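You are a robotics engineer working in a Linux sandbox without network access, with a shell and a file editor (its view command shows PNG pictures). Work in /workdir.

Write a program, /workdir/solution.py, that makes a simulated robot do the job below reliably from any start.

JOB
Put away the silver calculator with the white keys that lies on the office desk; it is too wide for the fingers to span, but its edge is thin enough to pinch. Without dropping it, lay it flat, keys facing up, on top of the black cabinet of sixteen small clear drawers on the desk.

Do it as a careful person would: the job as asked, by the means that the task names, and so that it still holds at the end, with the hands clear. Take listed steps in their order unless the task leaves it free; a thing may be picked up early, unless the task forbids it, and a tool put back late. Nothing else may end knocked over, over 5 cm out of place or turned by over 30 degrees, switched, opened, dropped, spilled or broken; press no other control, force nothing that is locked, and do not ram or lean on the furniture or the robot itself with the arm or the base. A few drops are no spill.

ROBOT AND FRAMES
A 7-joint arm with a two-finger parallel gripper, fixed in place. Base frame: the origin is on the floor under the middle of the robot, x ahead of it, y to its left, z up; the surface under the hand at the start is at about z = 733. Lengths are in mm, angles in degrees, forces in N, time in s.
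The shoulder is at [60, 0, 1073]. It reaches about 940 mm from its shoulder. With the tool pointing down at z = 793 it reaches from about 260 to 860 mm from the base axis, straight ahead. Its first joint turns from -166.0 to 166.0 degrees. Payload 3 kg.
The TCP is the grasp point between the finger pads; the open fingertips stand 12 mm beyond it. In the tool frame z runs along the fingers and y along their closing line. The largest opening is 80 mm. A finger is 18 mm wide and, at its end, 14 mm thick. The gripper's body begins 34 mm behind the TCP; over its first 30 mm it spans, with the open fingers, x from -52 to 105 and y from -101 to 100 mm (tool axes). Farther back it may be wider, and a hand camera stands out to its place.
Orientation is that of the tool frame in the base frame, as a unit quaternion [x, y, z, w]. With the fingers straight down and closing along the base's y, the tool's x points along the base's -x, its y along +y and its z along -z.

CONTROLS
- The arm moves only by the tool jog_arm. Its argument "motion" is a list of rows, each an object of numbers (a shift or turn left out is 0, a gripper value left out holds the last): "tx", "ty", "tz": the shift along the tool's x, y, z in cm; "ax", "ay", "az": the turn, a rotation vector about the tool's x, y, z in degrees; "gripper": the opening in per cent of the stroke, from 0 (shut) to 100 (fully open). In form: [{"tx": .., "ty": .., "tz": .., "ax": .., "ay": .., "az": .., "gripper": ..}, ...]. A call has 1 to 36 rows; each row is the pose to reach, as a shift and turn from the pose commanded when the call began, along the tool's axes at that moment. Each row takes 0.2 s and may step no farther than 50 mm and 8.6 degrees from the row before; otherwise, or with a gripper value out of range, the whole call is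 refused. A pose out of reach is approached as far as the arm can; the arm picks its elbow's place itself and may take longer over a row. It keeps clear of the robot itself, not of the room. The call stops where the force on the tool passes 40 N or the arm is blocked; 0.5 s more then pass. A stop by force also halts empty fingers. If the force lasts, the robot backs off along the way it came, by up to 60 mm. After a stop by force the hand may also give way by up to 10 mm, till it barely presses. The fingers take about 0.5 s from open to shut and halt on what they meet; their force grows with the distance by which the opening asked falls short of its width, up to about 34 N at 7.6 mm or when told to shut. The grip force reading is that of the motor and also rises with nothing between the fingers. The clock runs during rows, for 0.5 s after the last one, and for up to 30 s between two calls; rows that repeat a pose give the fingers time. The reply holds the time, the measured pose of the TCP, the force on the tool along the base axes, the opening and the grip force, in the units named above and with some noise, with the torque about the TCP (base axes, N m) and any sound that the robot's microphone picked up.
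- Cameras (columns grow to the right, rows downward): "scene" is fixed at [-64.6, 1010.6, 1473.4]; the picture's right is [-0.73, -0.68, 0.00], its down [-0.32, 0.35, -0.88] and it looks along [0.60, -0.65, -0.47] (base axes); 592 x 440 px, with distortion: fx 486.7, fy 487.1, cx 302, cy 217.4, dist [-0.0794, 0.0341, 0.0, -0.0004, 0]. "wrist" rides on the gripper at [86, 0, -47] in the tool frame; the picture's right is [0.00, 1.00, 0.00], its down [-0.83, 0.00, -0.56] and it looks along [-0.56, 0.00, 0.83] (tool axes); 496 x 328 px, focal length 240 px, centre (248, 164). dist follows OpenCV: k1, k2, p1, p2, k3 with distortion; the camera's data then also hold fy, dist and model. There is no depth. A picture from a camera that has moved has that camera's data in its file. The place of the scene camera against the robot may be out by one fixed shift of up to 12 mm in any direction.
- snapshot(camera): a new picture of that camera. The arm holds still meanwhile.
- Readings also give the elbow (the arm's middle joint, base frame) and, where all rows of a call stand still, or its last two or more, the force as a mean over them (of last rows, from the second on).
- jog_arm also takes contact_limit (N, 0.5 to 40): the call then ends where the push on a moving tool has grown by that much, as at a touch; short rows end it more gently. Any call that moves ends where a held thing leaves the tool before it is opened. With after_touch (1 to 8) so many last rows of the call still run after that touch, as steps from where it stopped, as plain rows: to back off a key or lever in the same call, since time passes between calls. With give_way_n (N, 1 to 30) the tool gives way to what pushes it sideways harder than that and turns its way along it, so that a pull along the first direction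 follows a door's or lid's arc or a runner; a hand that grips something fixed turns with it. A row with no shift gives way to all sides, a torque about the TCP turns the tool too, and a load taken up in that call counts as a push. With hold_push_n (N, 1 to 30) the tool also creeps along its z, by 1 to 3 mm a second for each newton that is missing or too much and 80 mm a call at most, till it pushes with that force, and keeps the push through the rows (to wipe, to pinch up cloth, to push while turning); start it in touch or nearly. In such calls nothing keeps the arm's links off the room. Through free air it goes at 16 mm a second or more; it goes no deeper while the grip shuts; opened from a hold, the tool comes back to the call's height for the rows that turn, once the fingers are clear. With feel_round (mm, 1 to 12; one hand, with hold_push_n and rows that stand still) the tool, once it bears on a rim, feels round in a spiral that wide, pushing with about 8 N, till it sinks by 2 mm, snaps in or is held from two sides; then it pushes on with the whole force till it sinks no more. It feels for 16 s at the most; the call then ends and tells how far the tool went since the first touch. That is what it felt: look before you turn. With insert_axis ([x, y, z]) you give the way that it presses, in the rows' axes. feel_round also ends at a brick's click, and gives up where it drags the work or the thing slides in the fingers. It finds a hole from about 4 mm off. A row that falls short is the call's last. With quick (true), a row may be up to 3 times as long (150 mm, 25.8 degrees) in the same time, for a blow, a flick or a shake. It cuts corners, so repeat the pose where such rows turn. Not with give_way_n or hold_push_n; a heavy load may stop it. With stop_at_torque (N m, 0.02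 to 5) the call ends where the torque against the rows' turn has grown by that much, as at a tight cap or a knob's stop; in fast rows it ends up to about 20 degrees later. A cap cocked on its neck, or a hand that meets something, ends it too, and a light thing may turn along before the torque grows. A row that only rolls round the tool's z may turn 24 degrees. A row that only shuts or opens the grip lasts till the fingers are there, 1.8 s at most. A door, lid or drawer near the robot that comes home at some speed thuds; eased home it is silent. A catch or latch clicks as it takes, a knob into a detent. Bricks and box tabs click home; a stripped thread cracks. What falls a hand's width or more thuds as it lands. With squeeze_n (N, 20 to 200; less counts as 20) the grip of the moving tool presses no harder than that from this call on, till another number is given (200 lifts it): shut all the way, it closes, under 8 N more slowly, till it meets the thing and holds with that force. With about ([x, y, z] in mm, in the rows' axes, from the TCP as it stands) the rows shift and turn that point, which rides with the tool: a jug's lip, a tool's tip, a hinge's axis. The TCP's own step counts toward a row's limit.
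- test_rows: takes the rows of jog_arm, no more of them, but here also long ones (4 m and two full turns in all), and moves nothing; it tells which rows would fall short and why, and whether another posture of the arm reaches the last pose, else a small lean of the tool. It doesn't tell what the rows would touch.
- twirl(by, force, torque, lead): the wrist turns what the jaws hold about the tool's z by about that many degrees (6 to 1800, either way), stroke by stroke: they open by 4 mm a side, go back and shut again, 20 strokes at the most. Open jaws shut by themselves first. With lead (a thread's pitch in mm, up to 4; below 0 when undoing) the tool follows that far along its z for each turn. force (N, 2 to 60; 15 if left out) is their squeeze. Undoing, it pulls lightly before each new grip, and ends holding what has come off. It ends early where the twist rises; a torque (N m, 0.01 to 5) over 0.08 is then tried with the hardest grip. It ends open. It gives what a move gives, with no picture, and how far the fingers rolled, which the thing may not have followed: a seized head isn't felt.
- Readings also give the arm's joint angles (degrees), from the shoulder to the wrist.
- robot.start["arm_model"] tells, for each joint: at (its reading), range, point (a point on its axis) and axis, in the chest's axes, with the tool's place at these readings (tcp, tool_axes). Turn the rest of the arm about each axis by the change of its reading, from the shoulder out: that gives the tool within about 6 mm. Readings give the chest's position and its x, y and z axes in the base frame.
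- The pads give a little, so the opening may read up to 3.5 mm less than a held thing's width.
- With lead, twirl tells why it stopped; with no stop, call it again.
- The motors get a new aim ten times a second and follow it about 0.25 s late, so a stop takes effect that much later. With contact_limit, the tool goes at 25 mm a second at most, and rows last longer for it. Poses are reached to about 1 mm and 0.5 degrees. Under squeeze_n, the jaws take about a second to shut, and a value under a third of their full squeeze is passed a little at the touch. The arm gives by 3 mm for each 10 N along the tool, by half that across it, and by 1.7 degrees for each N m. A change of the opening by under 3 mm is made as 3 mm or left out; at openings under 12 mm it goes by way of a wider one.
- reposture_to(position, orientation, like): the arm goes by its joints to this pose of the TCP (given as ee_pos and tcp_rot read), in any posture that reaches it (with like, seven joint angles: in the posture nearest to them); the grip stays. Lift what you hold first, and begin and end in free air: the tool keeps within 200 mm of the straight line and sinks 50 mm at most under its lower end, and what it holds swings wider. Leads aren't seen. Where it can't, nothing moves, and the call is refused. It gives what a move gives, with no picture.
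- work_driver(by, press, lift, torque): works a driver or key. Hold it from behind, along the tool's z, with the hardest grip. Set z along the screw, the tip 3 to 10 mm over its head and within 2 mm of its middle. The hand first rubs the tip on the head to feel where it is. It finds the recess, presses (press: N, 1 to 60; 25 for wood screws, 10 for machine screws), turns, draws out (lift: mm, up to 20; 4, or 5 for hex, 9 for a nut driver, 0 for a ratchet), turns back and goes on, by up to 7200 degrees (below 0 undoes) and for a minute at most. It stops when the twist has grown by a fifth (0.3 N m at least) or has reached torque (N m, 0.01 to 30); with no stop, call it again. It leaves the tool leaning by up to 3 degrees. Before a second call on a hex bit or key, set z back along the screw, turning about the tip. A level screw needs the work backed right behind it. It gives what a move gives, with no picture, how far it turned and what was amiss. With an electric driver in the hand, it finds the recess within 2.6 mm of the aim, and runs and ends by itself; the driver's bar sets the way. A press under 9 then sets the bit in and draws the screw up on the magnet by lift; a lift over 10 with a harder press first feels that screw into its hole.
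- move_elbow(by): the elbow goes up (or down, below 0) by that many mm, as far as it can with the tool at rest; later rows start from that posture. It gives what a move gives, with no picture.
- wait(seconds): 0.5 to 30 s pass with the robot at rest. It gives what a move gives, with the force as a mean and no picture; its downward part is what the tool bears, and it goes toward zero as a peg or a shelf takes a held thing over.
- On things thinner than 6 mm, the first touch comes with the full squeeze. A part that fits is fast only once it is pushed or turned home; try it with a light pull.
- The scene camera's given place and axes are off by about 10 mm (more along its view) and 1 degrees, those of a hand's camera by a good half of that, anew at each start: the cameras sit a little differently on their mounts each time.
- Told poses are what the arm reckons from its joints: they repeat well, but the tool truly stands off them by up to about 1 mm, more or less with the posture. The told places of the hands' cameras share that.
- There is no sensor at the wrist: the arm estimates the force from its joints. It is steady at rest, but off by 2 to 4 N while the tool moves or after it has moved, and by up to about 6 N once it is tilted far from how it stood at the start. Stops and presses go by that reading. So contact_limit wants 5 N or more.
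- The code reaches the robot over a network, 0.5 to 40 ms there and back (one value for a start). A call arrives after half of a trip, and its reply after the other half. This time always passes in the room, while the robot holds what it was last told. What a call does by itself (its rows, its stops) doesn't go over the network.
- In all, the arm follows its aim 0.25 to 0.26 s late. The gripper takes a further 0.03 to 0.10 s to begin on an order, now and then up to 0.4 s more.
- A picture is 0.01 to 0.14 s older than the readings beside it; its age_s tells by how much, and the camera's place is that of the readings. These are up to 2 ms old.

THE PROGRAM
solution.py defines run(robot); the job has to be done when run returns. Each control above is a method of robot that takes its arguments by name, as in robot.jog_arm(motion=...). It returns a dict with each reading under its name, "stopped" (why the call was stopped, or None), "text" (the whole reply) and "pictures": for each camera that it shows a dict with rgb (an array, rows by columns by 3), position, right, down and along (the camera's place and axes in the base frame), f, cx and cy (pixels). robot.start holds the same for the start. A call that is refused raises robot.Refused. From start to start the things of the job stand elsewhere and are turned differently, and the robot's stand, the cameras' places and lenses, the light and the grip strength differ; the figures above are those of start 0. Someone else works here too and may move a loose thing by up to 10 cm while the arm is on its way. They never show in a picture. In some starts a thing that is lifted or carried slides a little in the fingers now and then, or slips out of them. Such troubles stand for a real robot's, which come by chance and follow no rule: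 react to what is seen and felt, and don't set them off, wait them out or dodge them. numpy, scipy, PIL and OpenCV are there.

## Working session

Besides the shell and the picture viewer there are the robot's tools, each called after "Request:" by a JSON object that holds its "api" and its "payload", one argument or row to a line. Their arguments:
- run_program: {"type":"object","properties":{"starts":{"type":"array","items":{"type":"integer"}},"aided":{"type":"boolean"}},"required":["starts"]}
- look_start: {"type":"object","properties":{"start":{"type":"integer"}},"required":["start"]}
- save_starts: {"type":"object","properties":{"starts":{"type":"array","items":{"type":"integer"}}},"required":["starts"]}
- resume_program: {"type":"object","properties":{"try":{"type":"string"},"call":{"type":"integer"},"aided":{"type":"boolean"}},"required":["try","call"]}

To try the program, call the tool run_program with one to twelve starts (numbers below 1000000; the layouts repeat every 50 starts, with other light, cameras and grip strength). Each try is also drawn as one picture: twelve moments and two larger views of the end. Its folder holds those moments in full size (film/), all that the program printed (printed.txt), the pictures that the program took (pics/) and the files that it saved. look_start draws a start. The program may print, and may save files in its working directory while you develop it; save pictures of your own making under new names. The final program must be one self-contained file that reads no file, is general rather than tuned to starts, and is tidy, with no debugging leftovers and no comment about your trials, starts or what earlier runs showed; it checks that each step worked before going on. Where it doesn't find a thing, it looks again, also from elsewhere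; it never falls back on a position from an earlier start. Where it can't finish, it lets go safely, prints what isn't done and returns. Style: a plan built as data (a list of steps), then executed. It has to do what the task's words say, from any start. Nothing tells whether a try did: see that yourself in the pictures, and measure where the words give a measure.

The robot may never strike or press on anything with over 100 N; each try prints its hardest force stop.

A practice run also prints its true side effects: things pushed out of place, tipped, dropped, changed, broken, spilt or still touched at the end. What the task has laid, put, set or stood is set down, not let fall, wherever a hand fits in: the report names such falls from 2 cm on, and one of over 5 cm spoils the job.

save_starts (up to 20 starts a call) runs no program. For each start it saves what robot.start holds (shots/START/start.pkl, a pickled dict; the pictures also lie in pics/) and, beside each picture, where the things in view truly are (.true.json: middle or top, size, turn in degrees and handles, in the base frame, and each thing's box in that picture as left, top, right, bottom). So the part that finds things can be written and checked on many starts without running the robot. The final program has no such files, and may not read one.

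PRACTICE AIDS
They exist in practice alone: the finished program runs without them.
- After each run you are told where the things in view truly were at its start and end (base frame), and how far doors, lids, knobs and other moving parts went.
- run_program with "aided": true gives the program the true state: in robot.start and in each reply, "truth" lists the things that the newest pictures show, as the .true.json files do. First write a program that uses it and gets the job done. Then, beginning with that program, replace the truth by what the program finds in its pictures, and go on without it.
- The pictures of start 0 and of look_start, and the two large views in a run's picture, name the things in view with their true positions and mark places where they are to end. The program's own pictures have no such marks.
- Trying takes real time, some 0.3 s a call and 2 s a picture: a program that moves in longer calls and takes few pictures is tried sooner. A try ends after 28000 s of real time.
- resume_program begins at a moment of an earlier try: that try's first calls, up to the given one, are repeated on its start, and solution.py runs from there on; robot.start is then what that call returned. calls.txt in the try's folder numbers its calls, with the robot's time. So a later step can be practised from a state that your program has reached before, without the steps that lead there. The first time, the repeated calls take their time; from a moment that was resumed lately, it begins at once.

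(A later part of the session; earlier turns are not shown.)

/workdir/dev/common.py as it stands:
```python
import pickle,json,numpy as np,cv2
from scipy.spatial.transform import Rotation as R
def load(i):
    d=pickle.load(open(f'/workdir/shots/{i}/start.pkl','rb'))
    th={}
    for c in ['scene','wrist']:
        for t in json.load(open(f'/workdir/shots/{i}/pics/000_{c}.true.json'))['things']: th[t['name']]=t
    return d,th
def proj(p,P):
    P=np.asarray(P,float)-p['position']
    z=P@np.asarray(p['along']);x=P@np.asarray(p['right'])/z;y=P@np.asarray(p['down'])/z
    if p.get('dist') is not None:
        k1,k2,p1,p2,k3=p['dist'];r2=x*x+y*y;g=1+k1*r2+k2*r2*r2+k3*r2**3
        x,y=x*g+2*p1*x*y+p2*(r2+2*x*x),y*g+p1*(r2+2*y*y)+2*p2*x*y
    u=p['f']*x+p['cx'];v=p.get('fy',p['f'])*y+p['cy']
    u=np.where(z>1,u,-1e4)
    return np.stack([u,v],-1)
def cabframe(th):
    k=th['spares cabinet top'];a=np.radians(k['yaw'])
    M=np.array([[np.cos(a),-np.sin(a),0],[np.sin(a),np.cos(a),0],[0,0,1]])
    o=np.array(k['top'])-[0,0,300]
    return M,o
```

View /tmp/a.png

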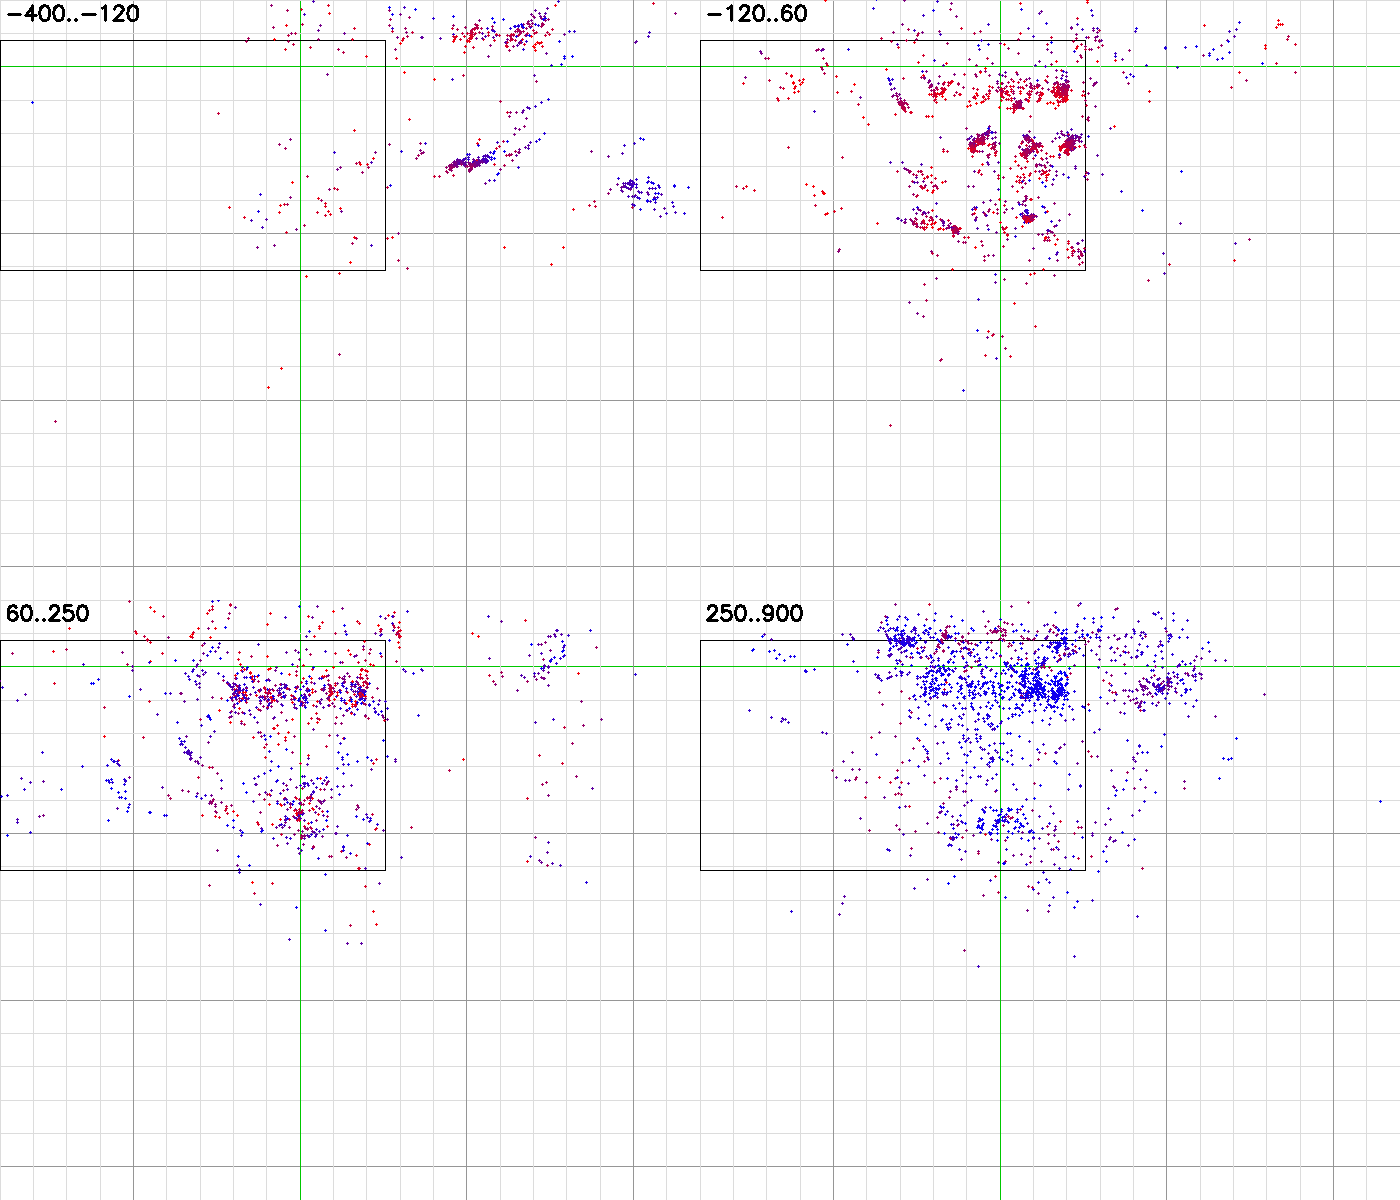

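View /tmp/b.png

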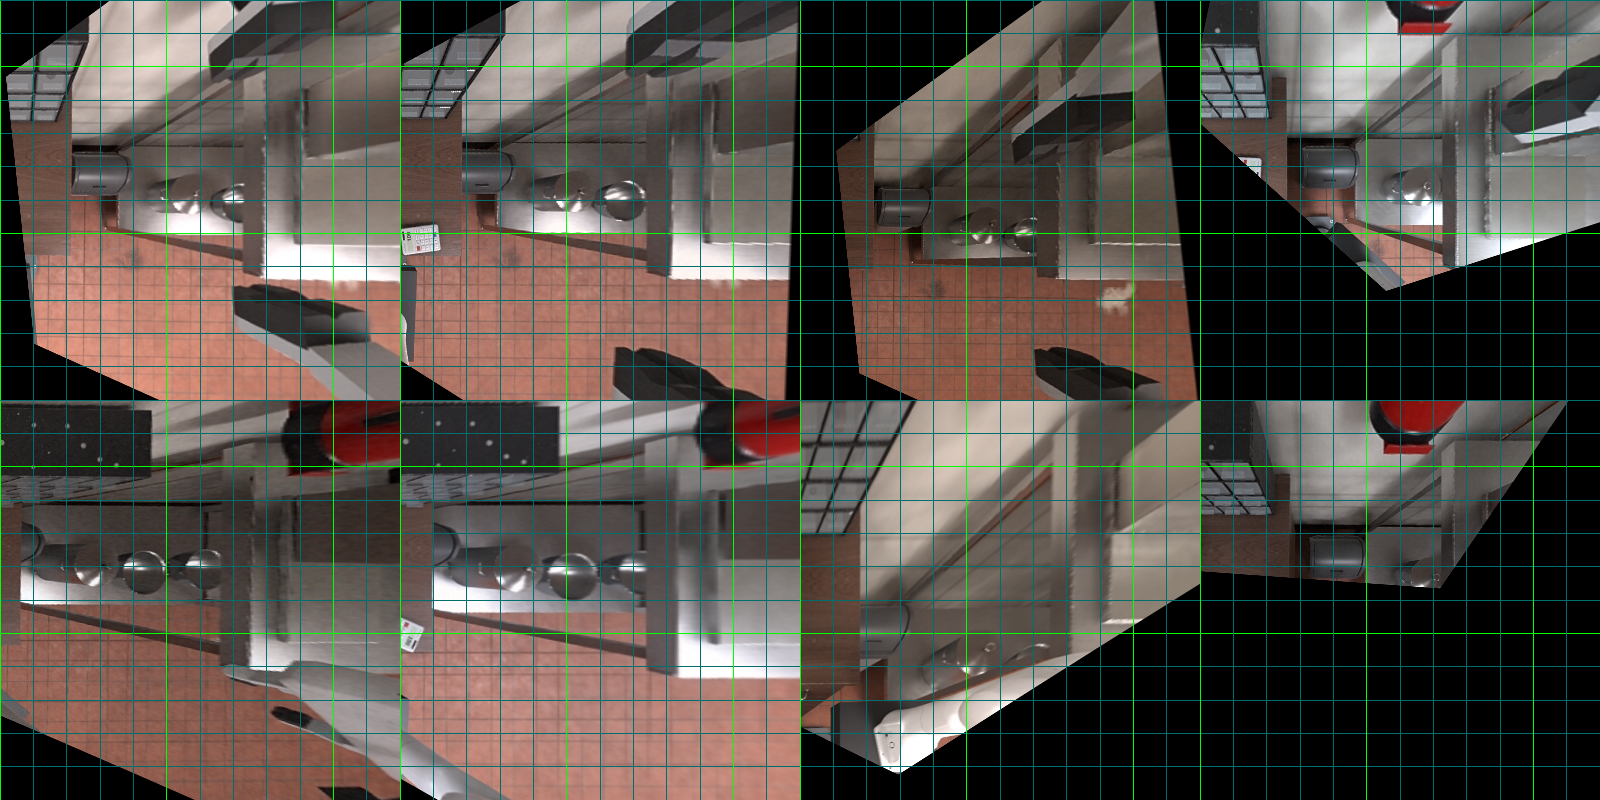

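```bash
cd /workdir; cat > dev/kin.py <<'E'
import numpy as np
from scipy.spatial.transform import Rotation as Rot
class Kin:
    def __init__(s,start):
        m=start['arm_model'];C=np.array(start['chest axes']).T;c=np.array(start['chest position'])
        s.at=np.array(m['at']);s.lim=np.array(m['range'])
        s.pt=np.array(m['point'])@C.T+c;s.ax=np.array(m['axis'])@C.T;s.ax/=np.linalg.norm(s.ax,axis=1)[:,None]
        s.tcp=C@m['tcp']+c;s.tool=C@np.array(m['tool_axes']).T
    def fk(s,q):
        n=len(q);R=np.tile(np.eye(3),(n,1,1));t=np.zeros((n,3));P=[];A=[]
        for j in range(7):
            p=R@s.pt[j]+t;P.append(p);A.append(R@s.ax[j])
            R=R@Rot.from_rotvec(np.radians(q[:,j]-s.at[j])[:,None]*s.ax[j]).as_matrix();t=p-R@s.pt[j]
        return R@s.tcp+t,R@s.tool,np.stack(P,1),np.stack(A,1)
    def ik(s,q,p,R,it=40):
        for _ in range(it):
            x,Q,P,A=s.fk(q)
            e=np.concatenate([(p-x)/300,Rot.from_matrix(R@Q.transpose(0,2,1)).as_rotvec()],1)
            J=np.concatenate([np.cross(A,x[:,None]-P)/300,A],2)
            dq=np.degrees(J@np.linalg.solve(J.transpose(0,2,1)@J+1e-3*np.eye(6),e[...,None]))[...,0]
            q=np.clip(q+dq/np.maximum(1,np.abs(dq).max(1)/25)[:,None],*s.lim.T)
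        return q,np.linalg.norm(e,axis=1)<.005
E
cat > /tmp/t.py <<'E'
import sys;sys.path.insert(0,'dev')
from common import *
from kin import *
np.set_printoptions(suppress=True,linewidth=200)
def level(z,roll):
    y=np.array([0,0,roll*1.]);return np.c_[np.cross(y,z),y,z]
rng=np.random.default_rng(0)
for i in [1,3,15,34,27,11,8]:
    d,th=load(i);M,o=cabframe(th);k=Kin(d);print('==',i,np.round(M.T@([60,0,0]-o))[:2])
    for name,p,z in[('right-520',[275,-520,10],[-1,0,0]),('right-380',[275,-380,10],[-1,0,0]),('front-60',[-60,-630,10],[0,1,0]),('place0',[0,-100,310],[0,1,0]),('place100',[100,-100,310],[0,1,0])]:
        for roll in(1,-1):
            q,ok=k.ik(rng.uniform(*k.lim.T,(400,7)),o+M@p,level(M@z,roll),60)
            q=q[ok]
            if len(q):
                P=k.fk(q)[2];m=P[:,3,2]>1080;q=q[m];P=P[m]
            if not len(q):print(name,roll,'none');continue
            mar=np.minimum(q-k.lim[:,0],k.lim[:,1]-q).min(1)
            out=[]
            for sg in(1,-1):
                mm=np.where(np.sign(q[:,4])==sg,mar,-1);b=mm.argmax()
                out.append(f"{mm[b]:.0f} {np.round(q[b]).astype(int)} el{np.round(M.T@(P[b,3]-o)).astype(int)}" if mm[b]>0 else '-')
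            print(name,roll,' | '.join(out))
E
python3 /tmp/t.py
```

```text
== 1 [  18. -883.]
right-520 1 33 [ 26  66   4  87  36 110 -71] el[ 288 -706  396] | -
right-520 -1 24 [ 55  74 -31  83  60 128  95] el[ 212 -621  367] | -
right-380 1 none
right-380 -1 none
front-60 1 0 [  72   74   11  165  164  146 -114] el[  70 -561  353] | 16 [-147   72  -23  158  -83   53  -50] el[ -255 -1060   370]
front-60 -1 - | 10 [  99   68   17  164 -145  141  102] el[ -90 -579  392]
place0 1 none
place0 -1 none
place100 1 none
place100 -1 none
== 3 [  27. -870.]
right-520 1 34 [-51  65   0  90  39 111 -75] el[ 287 -682  406] | -
right-520 -1 24 [-30  70 -25  87  55 123  95] el[ 231 -618  386] | -
right-380 1 none
right-380 -1 none
front-60 1 - | 16 [104  62 -11 158 -92  78 -51] el[-288 -916  422]
front-60 -1 - | 10 [  14   72   19  164 -149  146   98] el[ -65 -557  373]
place0 1 none
place0 -1 none
place100 1 none
place100 -1 none
== 15 [ 203. -863.]
right-520 1 45 [  1  54   3 119  49  93 -83] el[ 406 -638  467] | -
right-520 -1 35 [ 40  64 -33 116  69 119  84] el[ 270 -554  425] | -
right-380 1 37 [ 10  62   2  97  59  99 -71] el[ 376 -597  421] | -
right-380 -1 17 [-131  -76  137   95   92  132  102] el[ 230 -539  363] | -
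front-60 1 - | 30 [125  50   3 144 -96  94 -77] el[ -88 -823  488]
front-60 -1 - | 27 [  76   65   36  147 -123  130   92] el[  -3 -622  421]
place0 1 - | 15 [ 106   48  -56   94 -149   28  -78] el[  -1 -679  522]
place0 -1 - | 15 [ 106   49  -56   94 -149   28  102] el[  -2 -679  521]
place100 1 none
place100 -1 none
== 34 [ 129. -794.]
right-520 1 46 [-57  53   3 118  36  96 -83] el[ 377 -622  465] | 26 [  72  -73 -137  121   -1   82  -49] el[ 451 -831  375]
right-520 -1 37 [-24  60 -27 116  52 113  82] el[ 285 -523  436] | -
right-380 1 39 [-43  60   0  99  50 104 -75] el[ 339 -559  426] | -
right-380 -1 24 [ -6  75 -42  96  78 133  93] el[ 210 -478  365] | -
front-60 1 - | 23 [ 71  55  19 151 -90 107 -66] el[-167 -726  460]
front-60 -1 - | 17 [-18 -68 147 157 -42  41  90] el[   -5 -1086   396]
place0 1 - | 3 [  66   32  -58  117 -161   40  -78] el[ -33 -650  586]
place0 -1 - | 3 [  67   33  -59  116 -161   40  103] el[ -36 -651  584]
place100 1 none
place100 -1 none
== 27 [ 319. -782.]
right-520 1 38 [   7   61  -32  136   77  116 -107] el[ 299 -469  441] | 22 [  73  -77 -141  144   -1   53  -52] el[ 645 -795  360]
right-520 -1 38 [  6  60 -32 136  77 115  73] el[ 305 -470  444] | -
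right-380 1 46 [-29  53   1 120  67  91 -84] el[ 440 -504  471] | -
right-380 -1 28 [ 11  65 -36 119  89 122  91] el[ 279 -467  423] | -
front-60 1 - | 46 [ 78  53  13 128 -89 101 -90] el[  19 -765  476]
front-60 -1 - | 33 [119  55 -23 129 -69  72  86] el[  51 -928  465]
place0 1 1 [-104  -74  116  104   47  -32  118] el[  20 -661  401] | 36 [ -99  -57  109  100 -128   21  -84] el[  45 -683  496]
place0 -1 7 [-99 -85 104 109  31 -26 -34] el[   8 -682  356] | 34 [-107  -44  123  102 -130   31   84] el[  88 -662  546]
place100 1 - | 17 [-107  -40  118  112 -147   35  -81] el[ 106 -662  565]
place100 -1 - | 17 [  74   42  -64  112 -147   34  100] el[ 100 -664  560]
== 11 [ 513. -515.]
right-520 1 15 [  14   74    4  159   99   95 -143] el[ 464 -193  359] | 13 [ 145   72    4  161 -114  122  -46] el[ 304 -766  371]
right-520 -1 15 [ 13  74   4 159  98  94  37] el[ 467 -192  359] | 9 [ 111   74    6  165 -149  147  110] el[ 199 -606  359]
right-380 1 20 [  -9   59   14  154   90   76 -122] el[ 575 -209  445] | -
right-380 -1 20 [-11  60  15 154  89  74  58] el[ 584 -210  443] | -
front-60 1 none
front-60 -1 none
place0 1 - | 57 [ 107   27  -39  117 -100   62 -125] el[ 308 -502  606]
place0 -1 - | 57 [ 106   26  -38  117 -100   62   55] el[ 309 -499  607]
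place100 1 8 [-48 -80 111 117 117 -25  66] el[ 212 -639  378] | 41 [ -38  -55   95  133  -92   28 -111] el[ 272 -647  529]
place100 -1 11 [ -47  -84  107  115  128  -22 -124] el[ 212 -643  360] | 41 [-38 -50  96 133 -94  32  69] el[ 280 -636  547]
== 8 [ 571. -716.]
right-520 1 25 [   7   66   36  149   89   53 -115] el[ 711 -429  404] | -
right-520 -1 25 [ 11  64  34 149  91  57  65] el[ 694 -424  415] | -
right-380 1 40 [ 23  55  29 134  90  67 -96] el[ 634 -419  456] | -
right-380 -1 35 [ 26  54  26 134  92  69  84] el[ 621 -419  462] | -
front-60 1 - | 28 [ 136   70   10   78  -88  102 -121] el[ 248 -755  365]
front-60 -1 - | 28 [133  71  14  78 -92 105  59] el[ 247 -743  363]
place0 1 - | 54 [  98   45   -7   78 -110   55 -140] el[ 345 -550  502]
place0 -1 - | 54 [  99   45   -9   77 -109   54   41] el[ 342 -553  501]
place100 1 2 [126  82 -66  62 131 -31  34] el[ 263 -609  346] | 50 [ 114   36  -33   97 -112   46 -124] el[ 354 -598  549]
place100 -1 2 [ -54  -83  113   62  133  -31 -147] el[ 263 -609  344] | 50 [ 111   35  -29   97 -114   47   55] el[ 361 -592  552]
```

```bash
cd /workdir; cat > /tmp/t.py <<'E'
import sys;sys.path.insert(0,'dev')
from common import *
ims=[]
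for i in range(35):
  d,th=load(i)
  for c in('scene','wrist'):
    X,Y=np.meshgrid(np.arange(-400,400,4.),np.arange(400,-400,-4.));Q=np.stack([X,Y,0*X+740],-1)
    p=d['pictures'][c];uv=proj(p,Q).astype(np.float32);im=cv2.remap(p['rgb'],uv[...,0],uv[...,1],cv2.INTER_LINEAR)
    if im[58,56].sum()==0 and im[142,56].sum()==0: continue
    im=(255*(im/255)**.7).astype(np.uint8)
    cv2.rectangle(im,(100-225//4,100-245//4),(100+150//4,100+135//4),(0,255,0));cv2.circle(im,(100-175//4,100-170//4),7,(255,0,0))
    cv2.putText(im,f'{i}{c[0]}',(5,190),0,.6,(255,255,0),2);ims.append(im)
print(len(ims))
while len(ims)%7:ims.append(0*ims[0])
cv2.imwrite('/tmp/b.png',np.vstack([np.hstack(ims[k:k+7]) for k in range(0,len(ims),7)])[...,::-1])
E
python3 /tmp/t.py
```

```text
22
```

View /tmp/b.png

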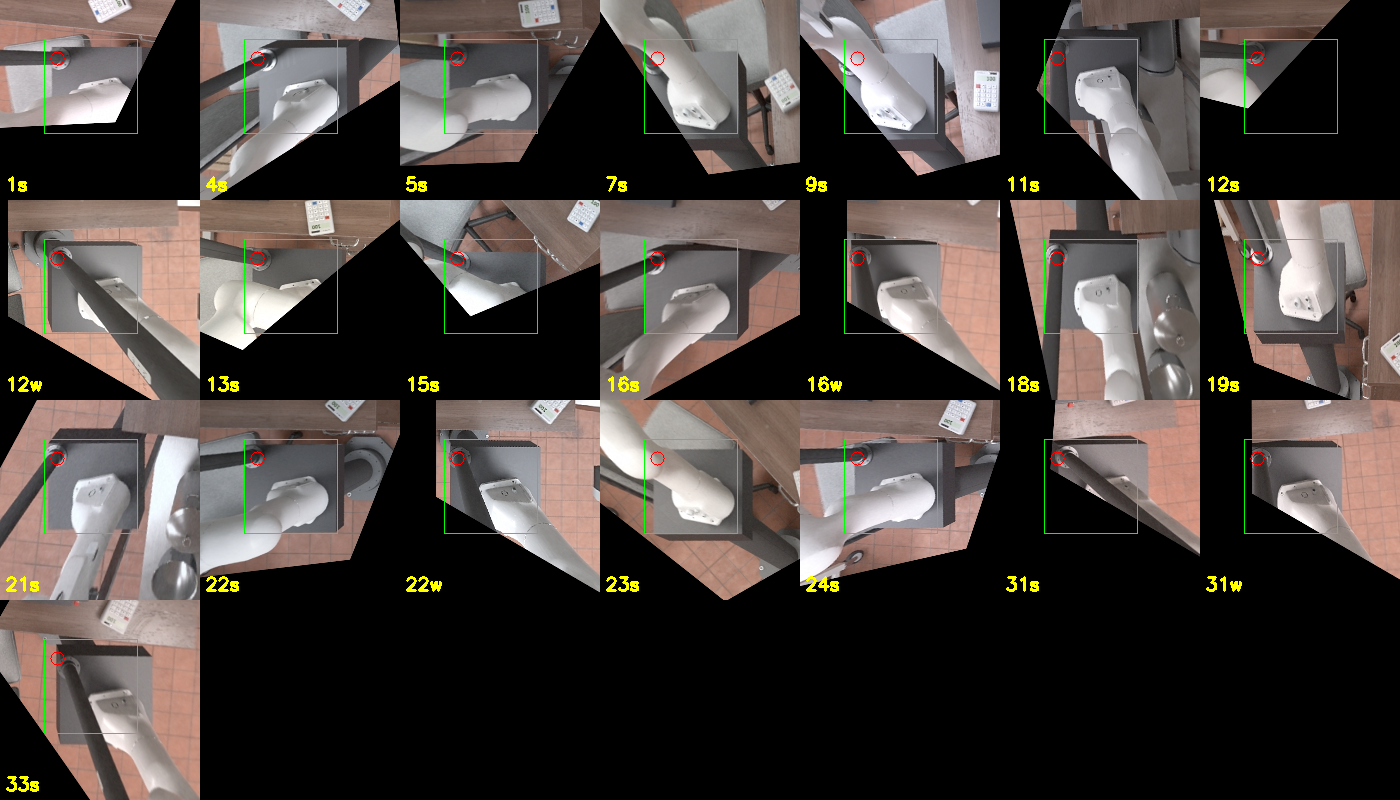

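```bash
cd /workdir; cat > /tmp/t.py <<'E'
import sys;sys.path.insert(0,'dev')
from common import *
from kin import *
np.set_printoptions(suppress=True,linewidth=200)
def tool(h,p,r): return Rot.from_euler('ZYZ',[h,90+p,r],degrees=True).as_matrix()
rng=np.random.default_rng(0)
def best(k,p,R):
    q,ok=k.ik(rng.uniform(*k.lim.T,(150,7)),p,R,50);q=q[ok]
    if not len(q):return '-',None
    mar=np.minimum(q-k.lim[:,0],k.lim[:,1]-q).min(1);mar[q[:,1]<0]=-1;b=mar.argmax()
    return f'{mar[b]:.0f}',np.round(q[b]).astype(int)
for i in [1,29,7,19,9,2,34]:
    d,th=load(i);M,o=cabframe(th);k=Kin(d);y=th['spares cabinet top']['yaw'];print('==',i,np.round(M.T@([60,0,0]-o))[:2])
    for pitch in(10,15,20,25):
        print(' place',pitch,[best(k,o+M@[x,-95,310+84*np.sin(np.radians(pitch))],tool(y+90,pitch,r)) for x in(0,) for r in(90,-90)],[best(k,o+M@[x,-95,310+84*np.sin(np.radians(pitch))],tool(y+90,pitch,r))[0] for x in(-90,90) for r in(90,-90)])
    for yy in(-530,-490,-450):
        print(' pinch',yy,[best(k,o+M@[x,yy,10],tool(y+180,0,r))[0] for r in(90,-90) for x in(275,320) ],best(k,o+M@[320,yy,10],tool(y+180,0,-90))[1],best(k,o+M@[320,yy,10],tool(y+180,0,90))[1])
E
python3 /tmp/t.py | sed 's/array//g'
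```

```text
== 1 [  18. -883.]
 place 10 [('1', ([148,  93, -91,  97, 163,  35,  17])), ('0', ([  29,   59,   70,   95, -164,   30,   22]))] ['7', '7', '4', '3']
 place 15 [('12', ([  27,   64,   75,   95, -152,   30, -174])), ('12', ([ 147,   78,  -84,   96,  152,   32, -169]))] ['17', '16', '14', '14']
 place 20 [('25', ([  36,   48,   59,   91, -139,   20, -167])), ('25', ([  30,   57,   69,   93, -139,   25,    3]))] ['30', '30', '27', '27']
 place 25 [('41', ([  49,   38,   39,   88, -123,    9, -168])), ('41', ([  42,   42,   50,   90, -123,   14,    5]))] ['44', '43', '43', '43']
 pinch -530 ['33', '28', '25', '18'] [ 52  80 -36  73  63 135  95] [ 25  71   3  77  35 116 -70]
 pinch -490 ['30', '24', '21', '16'] [ 47  79 -27  66  61 131 104] [ 26  75   5  69  38 117 -65]
 pinch -450 ['26', '19', '15', '9'] [ 53  88 -39  56  80 139 110] [ 33  80  -3  59  48 123 -63]
== 29 [ -42. -883.]
 place 10 [('1', ([141,  61, -72,  96, 163,  33, -20])), ('1', ([  23,   98,   93,   96, -163,   34,  -23]))] ['1', '1', '10', '8']
 place 15 [('12', ([  25,   74,   80,   94, -152,   28, -186])), ('12', ([  25,   75,   81,   94, -152,   28,   -8]))] ['12', '12', '19', '14']
 place 20 [('24', ([127,  42, -49,  90, 140,  18, -23])), ('24', ([ 140,   57,  -69,   94,  140,   28, -184]))] ['24', '25', '31', '21']
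 place 25 [('40', ([119,  37, -37,  88, 124,  10, -15])), ('40', ([  36,   49,   57,   89, -124,   13,   -4]))] ['39', '41', '47', '32']
 pinch -530 ['25', '16', '19', '12'] [ 41  87 -28  50  61 138 107] [ 27  83   1  53  37 127 -64]
 pinch -490 ['21', '7', '12', '0'] [ 40  97 -34  33  77 141 119] [ 27  92   6  37  39 131 -55]
 pinch -450 ['15', '-', '5', '-'] None None
== 7 [ -48. -839.]
 place 10 [('2', ([ 64,  57, -76, 108, 162,  37, -22])), ('2', ([ -70,   96,   92,  107, -162,   37,  -21]))] ['1', '1', '10', '6']
 place 15 [('12', ([ 63,  55, -76, 106, 152,  34, -15])), ('12', ([  63,   54,  -75,  106,  152,   33, -196]))] ['12', '12', '18', '14']
 place 20 [('23', ([ 62,  50, -73, 104, 141,  30, -10])), ('22', ([ -65,   56,   75,  102, -142,   23,    2]))] ['22', '23', '29', '26']
 place 25 [('36', ([ 53,  37, -58, 101, 128,  19, -12])), ('36', ([ -60,   46,   66,  100, -128,   15,    0]))] ['36', '36', '43', '36']
 pinch -530 ['29', '22', '23', '16'] [-45  81 -26  60  51 135 100] [-65  77   6  63  29 124 -67]
 pinch -490 ['26', '17', '19', '11'] [-45  85 -26  51  58 137 107] [-62  82   5  54  33 127 -63]
 pinch -450 ['22', '9', '11', '2'] [-42  97 -45  35  86 145 117] [-58  90   5  39  39 131 -56]
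== 19 [ -57. -815.]
 place 10 [('1', ([ 61,  53, -76, 113, 163,  40, -26])), ('1', ([  61,   56,  -77,  113,  163,   40, -204]))] ['0', '0', '10', '7']
 place 15 [('11', ([ -79,   84,   89,  111, -153,   36, -196])), ('11', ([  63,   59,  -80,  112,  153,   39, -192]))] ['10', '10', '18', '11']
 place 20 [('21', ([ 63,  58, -81, 111, 143,  37,  -4])), ('21', ([ -76,   61,   80,  108, -143,   26,   -2]))] ['21', '21', '27', '25']
 place 25 [('33', ([ 52,  35, -62, 106, 131,  21, -16])), ('33', ([ -75,   55,   77,  107, -131,   23,   -8]))] ['33', '33', '40', '36']
 pinch -530 ['29', '22', '25', '18'] [-55  80 -22  60  45 134 100] [-66  77  -3  62  32 127 -73]
 pinch -490 ['26', '17', '21', '14'] [-54  85 -22  52  52 136 106] [-66  82   1  54  34 128 -66]
 pinch -450 ['23', '10', '16', '5'] [-51  94 -33  37  71 142 114] [-68  89  10  42  32 130 -57]
== 9 [ -43. -805.]
 place 10 [('2', ([ -72,   92,   91,  115, -162,   39, -196])), ('2', ([  73,   53,  -79,  115,  162,   39, -205]))] ['2', '2', '10', '8']
 place 15 [('12', ([ -72,   80,   89,  114, -152,   37, -193])), ('11', ([  75,   65,  -85,  115,  153,   41, -185]))] ['12', '12', '18', '16']
 place 20 [('22', ([ 75,  61, -85, 114, 142,  39,   0])), ('22', ([ -70,   62,   83,  111, -142,   29,   -4]))] ['22', '22', '28', '27']
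 place 25 [('34', ([ 66,  36, -68, 109, 130,  21, -13])), ('34', ([ -70,   59,   83,  111, -130,   28,  -12]))] ['33', '35', '40', '31']
 pinch -530 ['33', '27', '28', '22'] [-40  78 -29  68  48 134  93] [-61  72   1  71  28 123 -73]
 pinch -490 ['31', '23', '25', '18'] [-40  81 -29  62  54 136  99] [-61  75   5  65  29 124 -67]
 pinch -450 ['28', '19', '18', '13'] [-38  86 -33  53  64 140 106] [-57  80   3  56  36 127 -64]
== 2 [ 102. -849.]
 place 10 [('5', ([  -5,   43,   61,  104, -159,   37, -143])), ('5', ([  -1,   40,   56,  103, -159,   36,   42]))] ['16', '16', '-', '-']
 place 15 [('14', ([   1,   37,   53,  101, -150,   29, -143])), ('14', ([  -3,   41,   59,  102, -150,   31,   32]))] ['24', '23', '10', '10']
 place 20 [('23', ([113,  76, -84, 100, 139,  27,  22])), ('25', ([  -2,   40,   57,  100, -139,   27,   23]))] ['35', '35', '21', '21']
 place 25 [('38', ([110,  61, -74,  98, 126,  20,  19])), ('38', ([   6,   34,   46,   97, -126,   19,   18]))] ['49', '48', '34', '34']
 pinch -530 ['41', '38', '33', '30'] [ 12  68 -28  97  54 121  88] [ -9  62  -6  99  40 108 -81]
 pinch -490 ['39', '35', '29', '27'] [ 19  74 -35  91  64 128  90] [-12  64   0  94  41 107 -76]
 pinch -450 ['36', '32', '25', '23'] [ 15  73 -29  85  64 126  97] [ -9  66   1  88  44 109 -72]
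== 34 [ 129. -794.]
 place 10 [('8', ([ -20,   19,   32,  114, -156,   34, -118])), ('8', ([ -39,   26,   53,  115, -156,   38,   52]))] ['20', '20', '0', '0']
 place 15 [('16', ([ -51,   34,   67,  114, -148,   36, -145])), ('16', ([ -44,   28,   58,  113, -148,   33,   42]))] ['27', '27', '10', '10']
 place 20 [('26', ([ -50,   32,   65,  112, -138,   30, -151])), ('25', ([ -55,   38,   72,  113, -139,   35,   22]))] ['36', '36', '21', '21']
 place 25 [('37', ([ -48,   29,   61,  110, -127,   25, -160])), ('36', ([ -32,   21,   42,  108, -128,   18,   30]))] ['49', '49', '32', '32']
 pinch -530 ['46', '44', '39', '37'] [-32  61 -25 110  47 114  84] [-49  56  -9 111  38 105 -88]
 pinch -490 ['45', '42', '35', '33'] [-24  65 -31 105  55 120  85] [-59  57   4 108  35 101 -78]
 pinch -450 ['43', '39', '32', '31'] [-25  66 -28 100  58 121  90] [-52  59   1 102  40 104 -78]
```

```bash
cd /workdir; cat > dev/motion.py <<'E'
from collections import namedtuple
from itertools import product

import cv2
import numpy as np
from scipy.optimize import least_squares
from scipy.spatial.transform import Rotation

CALC_SIZE = np.array([100.0, 145.0, 20.0])
CABINET_SIZE = np.array([400.0, 160.0, 300.0])
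FINGERTIP = 12.0
STROKE = 80.0
UP = np.array([0.0, 0.0, 1.0])
FAR = 3000.0

Pose = namedtuple("Pose", "position axes")


class Trouble(Exception):
    """A step did not have the effect that it should have."""


def direction(heading):
    return np.array([np.cos(np.radians(heading)), np.sin(np.radians(heading)), 0.0])


def bearing(vector):
    return np.degrees(np.arctan2(vector[1], vector[0]))


def wrap(angle, period=360.0):
    return (angle + period / 2) % period - period / 2


def tool_axes(heading, pitch=90.0, roll=0.0):
    return Rotation.from_euler("ZYZ", [heading, 90 + pitch, roll], degrees=True).as_matrix()


def shifted(pose, shift):
    return Pose(pose.position + shift, pose.axes)


class Frame:
    def __init__(self, origin, yaw):
        self.origin = np.array(origin, float)
        self.yaw = float(yaw)
        self.axes = np.column_stack([direction(yaw), direction(yaw + 90), UP])

    def to_base(self, points):
        return np.asarray(points, float) @ self.axes.T + self.origin

    def to_local(self, points):
        return (np.asarray(points, float) - self.origin) @ self.axes


BASE = Frame([0, 0, 0], 0)
STAND = [(BASE, (-210, -140, 0), (180, 230, 740)), (BASE, (-205, 120, 0), (-140, 195, FAR))]
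HAND_BALLS = np.array([(0, y, -68, 36) for y in (-70, -35, 0, 35, 70)]
                      + [(88, 0, -58, 26), (0, 0, -125, 50), (0, 0, -175, 52), (0, 0, -220, 55),
                         (0, -42, -2, 14), (0, 42, -2, 14), (0, 0, -2, 14)], float)
LOAD_BALLS = np.array([(x, 0, z, 10) for x in (-65, 0, 65) for z in (-8, 35, 76)], float)


class Kinematics:
    def __init__(self, start):
        model = start["arm_model"]
        chest, origin = np.array(start["chest axes"]), np.array(start["chest position"])
        self.zero = np.array(model["at"])
        self.low, self.high = np.array(model["range"]).T
        self.points = np.array(model["point"]) @ chest + origin
        self.axes = np.array(model["axis"]) @ chest
        self.tcp = np.array(model["tcp"]) @ chest + origin
        self.tool = (np.array(model["tool_axes"]) @ chest).T
        self.shoulder = self.points[0]

    def forward(self, joints):
        turn, shift = np.tile(np.eye(3), (len(joints), 1, 1)), np.zeros((len(joints), 3))
        points, axes = [], []
        for point, axis, angle in zip(self.points, self.axes, np.radians(joints - self.zero).T):
            points.append(turn @ point + shift)
            axes.append(turn @ axis)
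            turn = turn @ Rotation.from_rotvec(angle[:, None] * axis).as_matrix()
            shift = points[-1] - turn @ point
        return turn @ self.tcp + shift, turn @ self.tool, np.stack(points, 1), np.stack(axes, 1)

    def solve(self, poses, seeds):
        index = np.repeat(np.arange(len(poses)), seeds)
        positions, frames = (np.array(part)[index] for part in zip(*poses))
        joints = np.random.default_rng(0).uniform(self.low, self.high, (len(index), 7))
        joints[:, 1:4] = joints[:, 1:4] * 0.5 + [25, 0, 55]
        joints[:, 0] = bearing((positions - self.shoulder).T) - joints[:, 2] * 0.7
        for _ in range(30):
            tcp, tool, points, axes = self.forward(joints)
            turn = Rotation.from_matrix(frames @ tool.transpose(0, 2, 1)).as_rotvec()
            error = np.hstack([(positions - tcp) / 300, turn])
            jac = np.concatenate([np.cross(axes, tcp[:, None] - points) / 300, axes], 2)
            damped = jac.transpose(0, 2, 1) @ jac + 1e-3 * np.eye(6)
            step = np.degrees(jac @ np.linalg.solve(damped, error[..., None]))[..., 0]
            step /= np.maximum(1, np.abs(step).max(1, keepdims=True) / 25)
            joints = np.clip(joints + step, self.low + 6, self.high - 6)
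        good = np.linalg.norm(error, axis=1) < 0.003
        _, first = np.unique(np.c_[index, joints // 8][good], axis=0, return_index=True)
        return joints[good][first], index[good][first]

    def clearance(self, joints, boxes, loaded):
        tcp, tool, points, axes = self.forward(joints)
        elbow, wrist = points[:, 3], points[:, 4]
        links = [(elbow, 80), (elbow + 45 * axes[:, 3], 70), (elbow - 45 * axes[:, 3], 70),
                 (self.shoulder + 220 * axes[:, 2], 70), (wrist - 300 * axes[:, 4], 70),
                 (wrist - 200 * axes[:, 4], 70), (wrist - 100 * axes[:, 4], 70),
                 (wrist + 50 * axes[:, 5], 65), (wrist - 50 * axes[:, 5], 65)]
        hand = np.vstack([HAND_BALLS[:-3], LOAD_BALLS]) if loaded else HAND_BALLS
        carried = tcp[:, None] + hand[:, :3] @ tool.transpose(0, 2, 1)
        centres = np.concatenate([np.stack([c for c, _ in links], 1), carried], 1)
        radii = np.r_[[r for _, r in links], hand[:, 3]]
        gaps = []
        for frame, low, high in boxes:
            local = frame.to_local(centres)
            gaps.append(np.linalg.norm(local - np.clip(local, low, high), axis=2) - radii)
        off_trunk = carried - self.shoulder
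        off_trunk[..., 2] = np.maximum(off_trunk[..., 2], 0)
        gaps.append(np.linalg.norm(off_trunk, axis=2) - hand[:, 3] - 105)
        return np.hstack(gaps).min(1), np.degrees(np.arccos(np.minimum(1, np.abs(tool[:, 2, 1]))))

    def route(self, start, stages, boxes, loaded=False):
        """stages: list of lists of (pose, cost)."""
        def strain(joints):
            gap, tilt = self.clearance(joints, boxes, loaded)
            margin = np.minimum(joints - self.low, self.high - joints).min(1)
            cost = 0.1 * np.maximum(0, 45 - gap) ** 2 + 0.2 * np.maximum(0, 30 - margin) ** 2
            return np.where(gap > 2, cost + loaded * 0.03 * tilt ** 2, np.inf)

        nodes = None if start is None else np.array([start], float)
        totals, paths = np.zeros(1), [[]]
        for options in stages:
            poses, costs = zip(*options)
            joints, index = self.solve(poses, max(16, 120 // len(poses)))
            if not len(joints):
                return np.inf, []
            own = strain(joints) + np.array(costs)[index]
            keep = [k for k in np.argsort(own)[:80] if np.isfinite(own[k])]
            if not keep:
                return np.inf, []
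            joints, index, own = joints[keep], index[keep], own[keep]
            if nodes is None:
                legs = np.zeros((1, len(joints)))
            else:
                span = joints[None] - nodes[:, None]
                legs = totals[:, None] + np.linalg.norm(span * [1, 1, 1, 1, .6, .6, .4], axis=2)
                near = legs <= np.sort(legs, 0)[min(len(nodes) - 1, 9)]
                i, j = np.nonzero(near)
                between = nodes[i][:, None] + span[i, j][:, None] * np.linspace(0, 1, 14)[1:-1, None]
                legs[near] += strain(between.reshape(-1, 7)).reshape(len(i), -1).mean(1)
                legs[~near] = np.inf
            paths = [paths[p] + [(index[k], joints[k])] for k, p in enumerate(legs.argmin(0))]
            nodes, totals = joints, legs.min(0) + own
        return totals.min(), paths[totals.argmin()]
E
cat > /tmp/t.py <<'E'
import sys,time;sys.path.insert(0,'dev')
from common import *
from motion import *
np.set_printoptions(suppress=True,linewidth=200)
def boxes(s):
    return STAND+[(s,(-FAR,-610,-FAR),(255,FAR,0)),(s,(-200,-98,0),(200,FAR,270)),(s,(-200,-80,0),(200,FAR,300)),(s,(-FAR,90,-FAR),(FAR,FAR,FAR)),(s,(-FAR,-500,0),(-220,FAR,200)),(s,(400,-110,0),(FAR,FAR,FAR)),(s,(750,-660,-FAR),(FAR,FAR,FAR))]
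for i in map(int,sys.argv[1:]):
    d,th=load(i);M,o=cabframe(th);k=Kinematics(d);s=Frame(o,th['spares cabinet top']['yaw']);B=boxes(s);t0=time.time()
    print('==',i,np.round(s.to_local(k.shoulder)),-s.yaw)
    sites=[([275,y,10],180) for y in(-525,-460,-390,-320,-260)]+[([x,-630,10],90) for x in (-100,-40,20,90,160)]
    res=[]
    for (p,h),roll in product(sites,(90,-90)):
        R=tool_axes(s.yaw+h,0,roll);P=Pose(s.to_base(p),R)
        c1,p1=k.route(None,[[(shifted(P,-45*R[:,2]),0)],[(P,0)],[(shifted(P,150*UP),0)]],STAND+B[3:])
        if not np.isfinite(c1):continue
        opts=list(product((-80,0,80),(0,10,15,20,25)))
        place=[(Pose(s.to_base([x,-100,350+84*np.sin(np.radians(pt))]),tool_axes(s.yaw+90,pt,roll)),3*pt+.1*abs(x)) for x,pt in opts]
        mid=[(Pose(s.to_base([x,-330,330]),tool_axes(s.yaw+90+dh,pt,roll)),0) for x in(0,120) for dh in(-40,0,40,70) for pt in(0,25,45)]
        c2,p2=k.route(p1[-1][1],[mid,place],B,True)
        res.append((c1+c2,c1,p,h,roll,p1,p2))
    res.sort(key=lambda r:r[0])
    for c,c1,p,h,roll,p1,p2 in res[:2]: print(round(c1),round(c-c1) if np.isfinite(c) else c,p,roll,p2 and opts[p2[-1][0]],[np.round(q).astype(int) for _,q in p1[1:2]+p2])
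    print(time.time()-t0)
E
python3 /tmp/t.py 0 1 29 7 2 15 34 27 10 11 | sed 's/array//g'
```

```text
== 0 [ 503. -606.  340.] 84.0
35 96 [20, -630, 10] 90 (0, 0) [([  97,   65,   28,  101,  -83,  118, -102]), ([  74,   34,   19,   95,  -75,  122, -135]), ([  62,   21,    0,  110, -114,   65, -133])]
41 93 [-40, -630, 10] 90 (0, 0) [([  97,   70,   28,   90,  -89,  118, -110]), ([  74,   34,   19,   95,  -75,  122, -135]), ([  62,   21,    0,  110, -114,   65, -133])]
4.6289403438568115
== 1 [  18. -883.  345.] 6.0
40 230 [275, -525, 10] 90 (80, 20) [([ 26,  66,   4,  87,  36, 110, -71]), ([ 58,  20,  -7, 117,  82, 101, -47]), ([ 92,  29, -10,  84, 139,   4, -44])]
68 228 [275, -460, 10] 90 (80, 20) [([ 34,  71,   0,  75,  45, 115, -67]), ([ 58,  20,  -7, 117,  82, 101, -47]), ([ 92,  29, -10,  84, 139,   4, -44])]
1.6366546154022217
== 29 [ -42. -883.  350.] 2.0
120 213 [275, -525, 10] 90 (80, 20) [([ 27,  74,   4,  70,  34, 118, -67]), ([ 41,  25,  10, 109,  74, 100, -45]), ([ 69,  31,  17,  82, 135,   2, -54])]
225 358 [275, -525, 10] -90 (-80, 20) [([ 49,  80, -29,  67,  59, 132, 100]), ([  47,   -1,   49,  144, -125,   66,   61]), ([  61,   32,   32,   87, -137,    9,   32])]
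1.092064380645752
== 7 [ -48. -839.  339.] 87.0
63 221 [275, -525, 10] 90 (80, 20) [([-59,  70,   1,  77,  33, 118, -73]), ([-49,  20,  11, 116,  72, 102, -47]), ([-21,  22,  19,  93, 140,   5, -59])]
159 226 [275, -460, 10] 90 (80, 20) [([-58,  76,   5,  66,  36, 120, -64]), ([-49,  20,  11, 116,  72, 102, -47]), ([-21,  22,  19,  93, 140,   5, -59])]
1.4542732238769531
== 2 [ 102. -849.  352.] 50.0
36 264 [275, -525, 10] 90 (-80, 15) [([-13,  58,   2, 107,  39, 101, -80]), ([  34,    2,   37,  143, -106,   80, -125]), ([  37,   25,   19,   96, -136,   22, -136])]
36 271 [275, -460, 10] 90 (-80, 15) [([ -6,  62,   0,  98,  46, 104, -75]), ([  34,    2,   37,  143, -106,   80, -125]), ([  37,   25,   19,   96, -136,   22, -136])]
2.868706226348877
== 15 [ 203. -864.  346.] 46.0
41 210 [275, -525, 10] -90 (-80, 0) [([ 41,  64, -34, 117,  70, 120,  83]), ([102,  11, -18, 130, -95,  81,  51]), ([  84,   35,  -21,   89, -139,   34,   67])]
35 224 [275, -460, 10] 90 (-80, 0) [([  8,  57,   0, 110,  55,  98, -79]), ([  71,   11,   15,  130,  -99,   87, -130]), ([  73,   33,   -8,   90, -141,   38, -118])]
3.5153326988220215
== 34 [ 129. -794.  341.] 91.0
37 255 [275, -525, 10] 90 (80, 20) [([-60,  53,   5, 119,  34,  94, -82]), ([-70,   0,  43, 143,  85,  93, -53]), ([-100,  -65,   91,  115,  137,   32,   12])]
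36 257 [275, -460, 10] 90 (-80, 10) [([-50,  56,   1, 111,  43, 100, -81]), ([  23,   -5,   15,  148,  -98,   83, -126]), ([  16,   16,    1,  109, -142,   29, -122])]
3.4761288166046143
== 27 [ 319. -782.  349.] 95.0
36 102 [-100, -630, 10] -90 (0, 0) [([ 94,  53,  -1, 122, -82,  90,  85]), ([ 68,  17, -16, 123, -81,  92,  49]), ([  43,   25,  -21,  105, -135,   44,   64])]
41 112 [-40, -630, 10] 90 (0, 0) [([ 95,  51,  -1, 131, -81,  89, -88]), ([  57,   16,   -4,  123,  -83,   94, -131]), ([  45,   25,  -22,  105, -135,   43, -115])]
6.596398830413818
== 10 [ 397. -781.  351.] 91.0
33 95 [-100, -630, 10] -90 (0, 0) [([ 91,  58,   4, 109, -86,  95,  77]), ([ 75,  26, -15, 109, -77,  94,  44]), ([  56,   33,  -25,   96, -124,   42,   58])]
35 100 [-40, -630, 10] -90 (0, 0) [([ 92,  54,   4, 119, -85,  94,  84]), ([ 75,  26, -15, 109, -77,  94,  44]), ([  56,   33,  -25,   96, -124,   42,   58])]
7.162125825881958
== 11 [ 513. -515.  352.] 84.0
64 108 [160, -630, 10] 90 (0, 0) [([ 97,  73,  42, 108, -74, 130, -83]), ([  41,   25,   62,  128, -100,  110, -130]), ([  22,   27,   54,  120, -121,   89, -138])]
78 109 [90, -630, 10] 90 (0, 0) [([ 98,  74,  40,  98, -80, 130, -94]), ([  71,   14,   29,  128,  -92,   98, -129]), ([  40,   20,   34,  119, -114,   81, -135])]
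2.895503044128418
```

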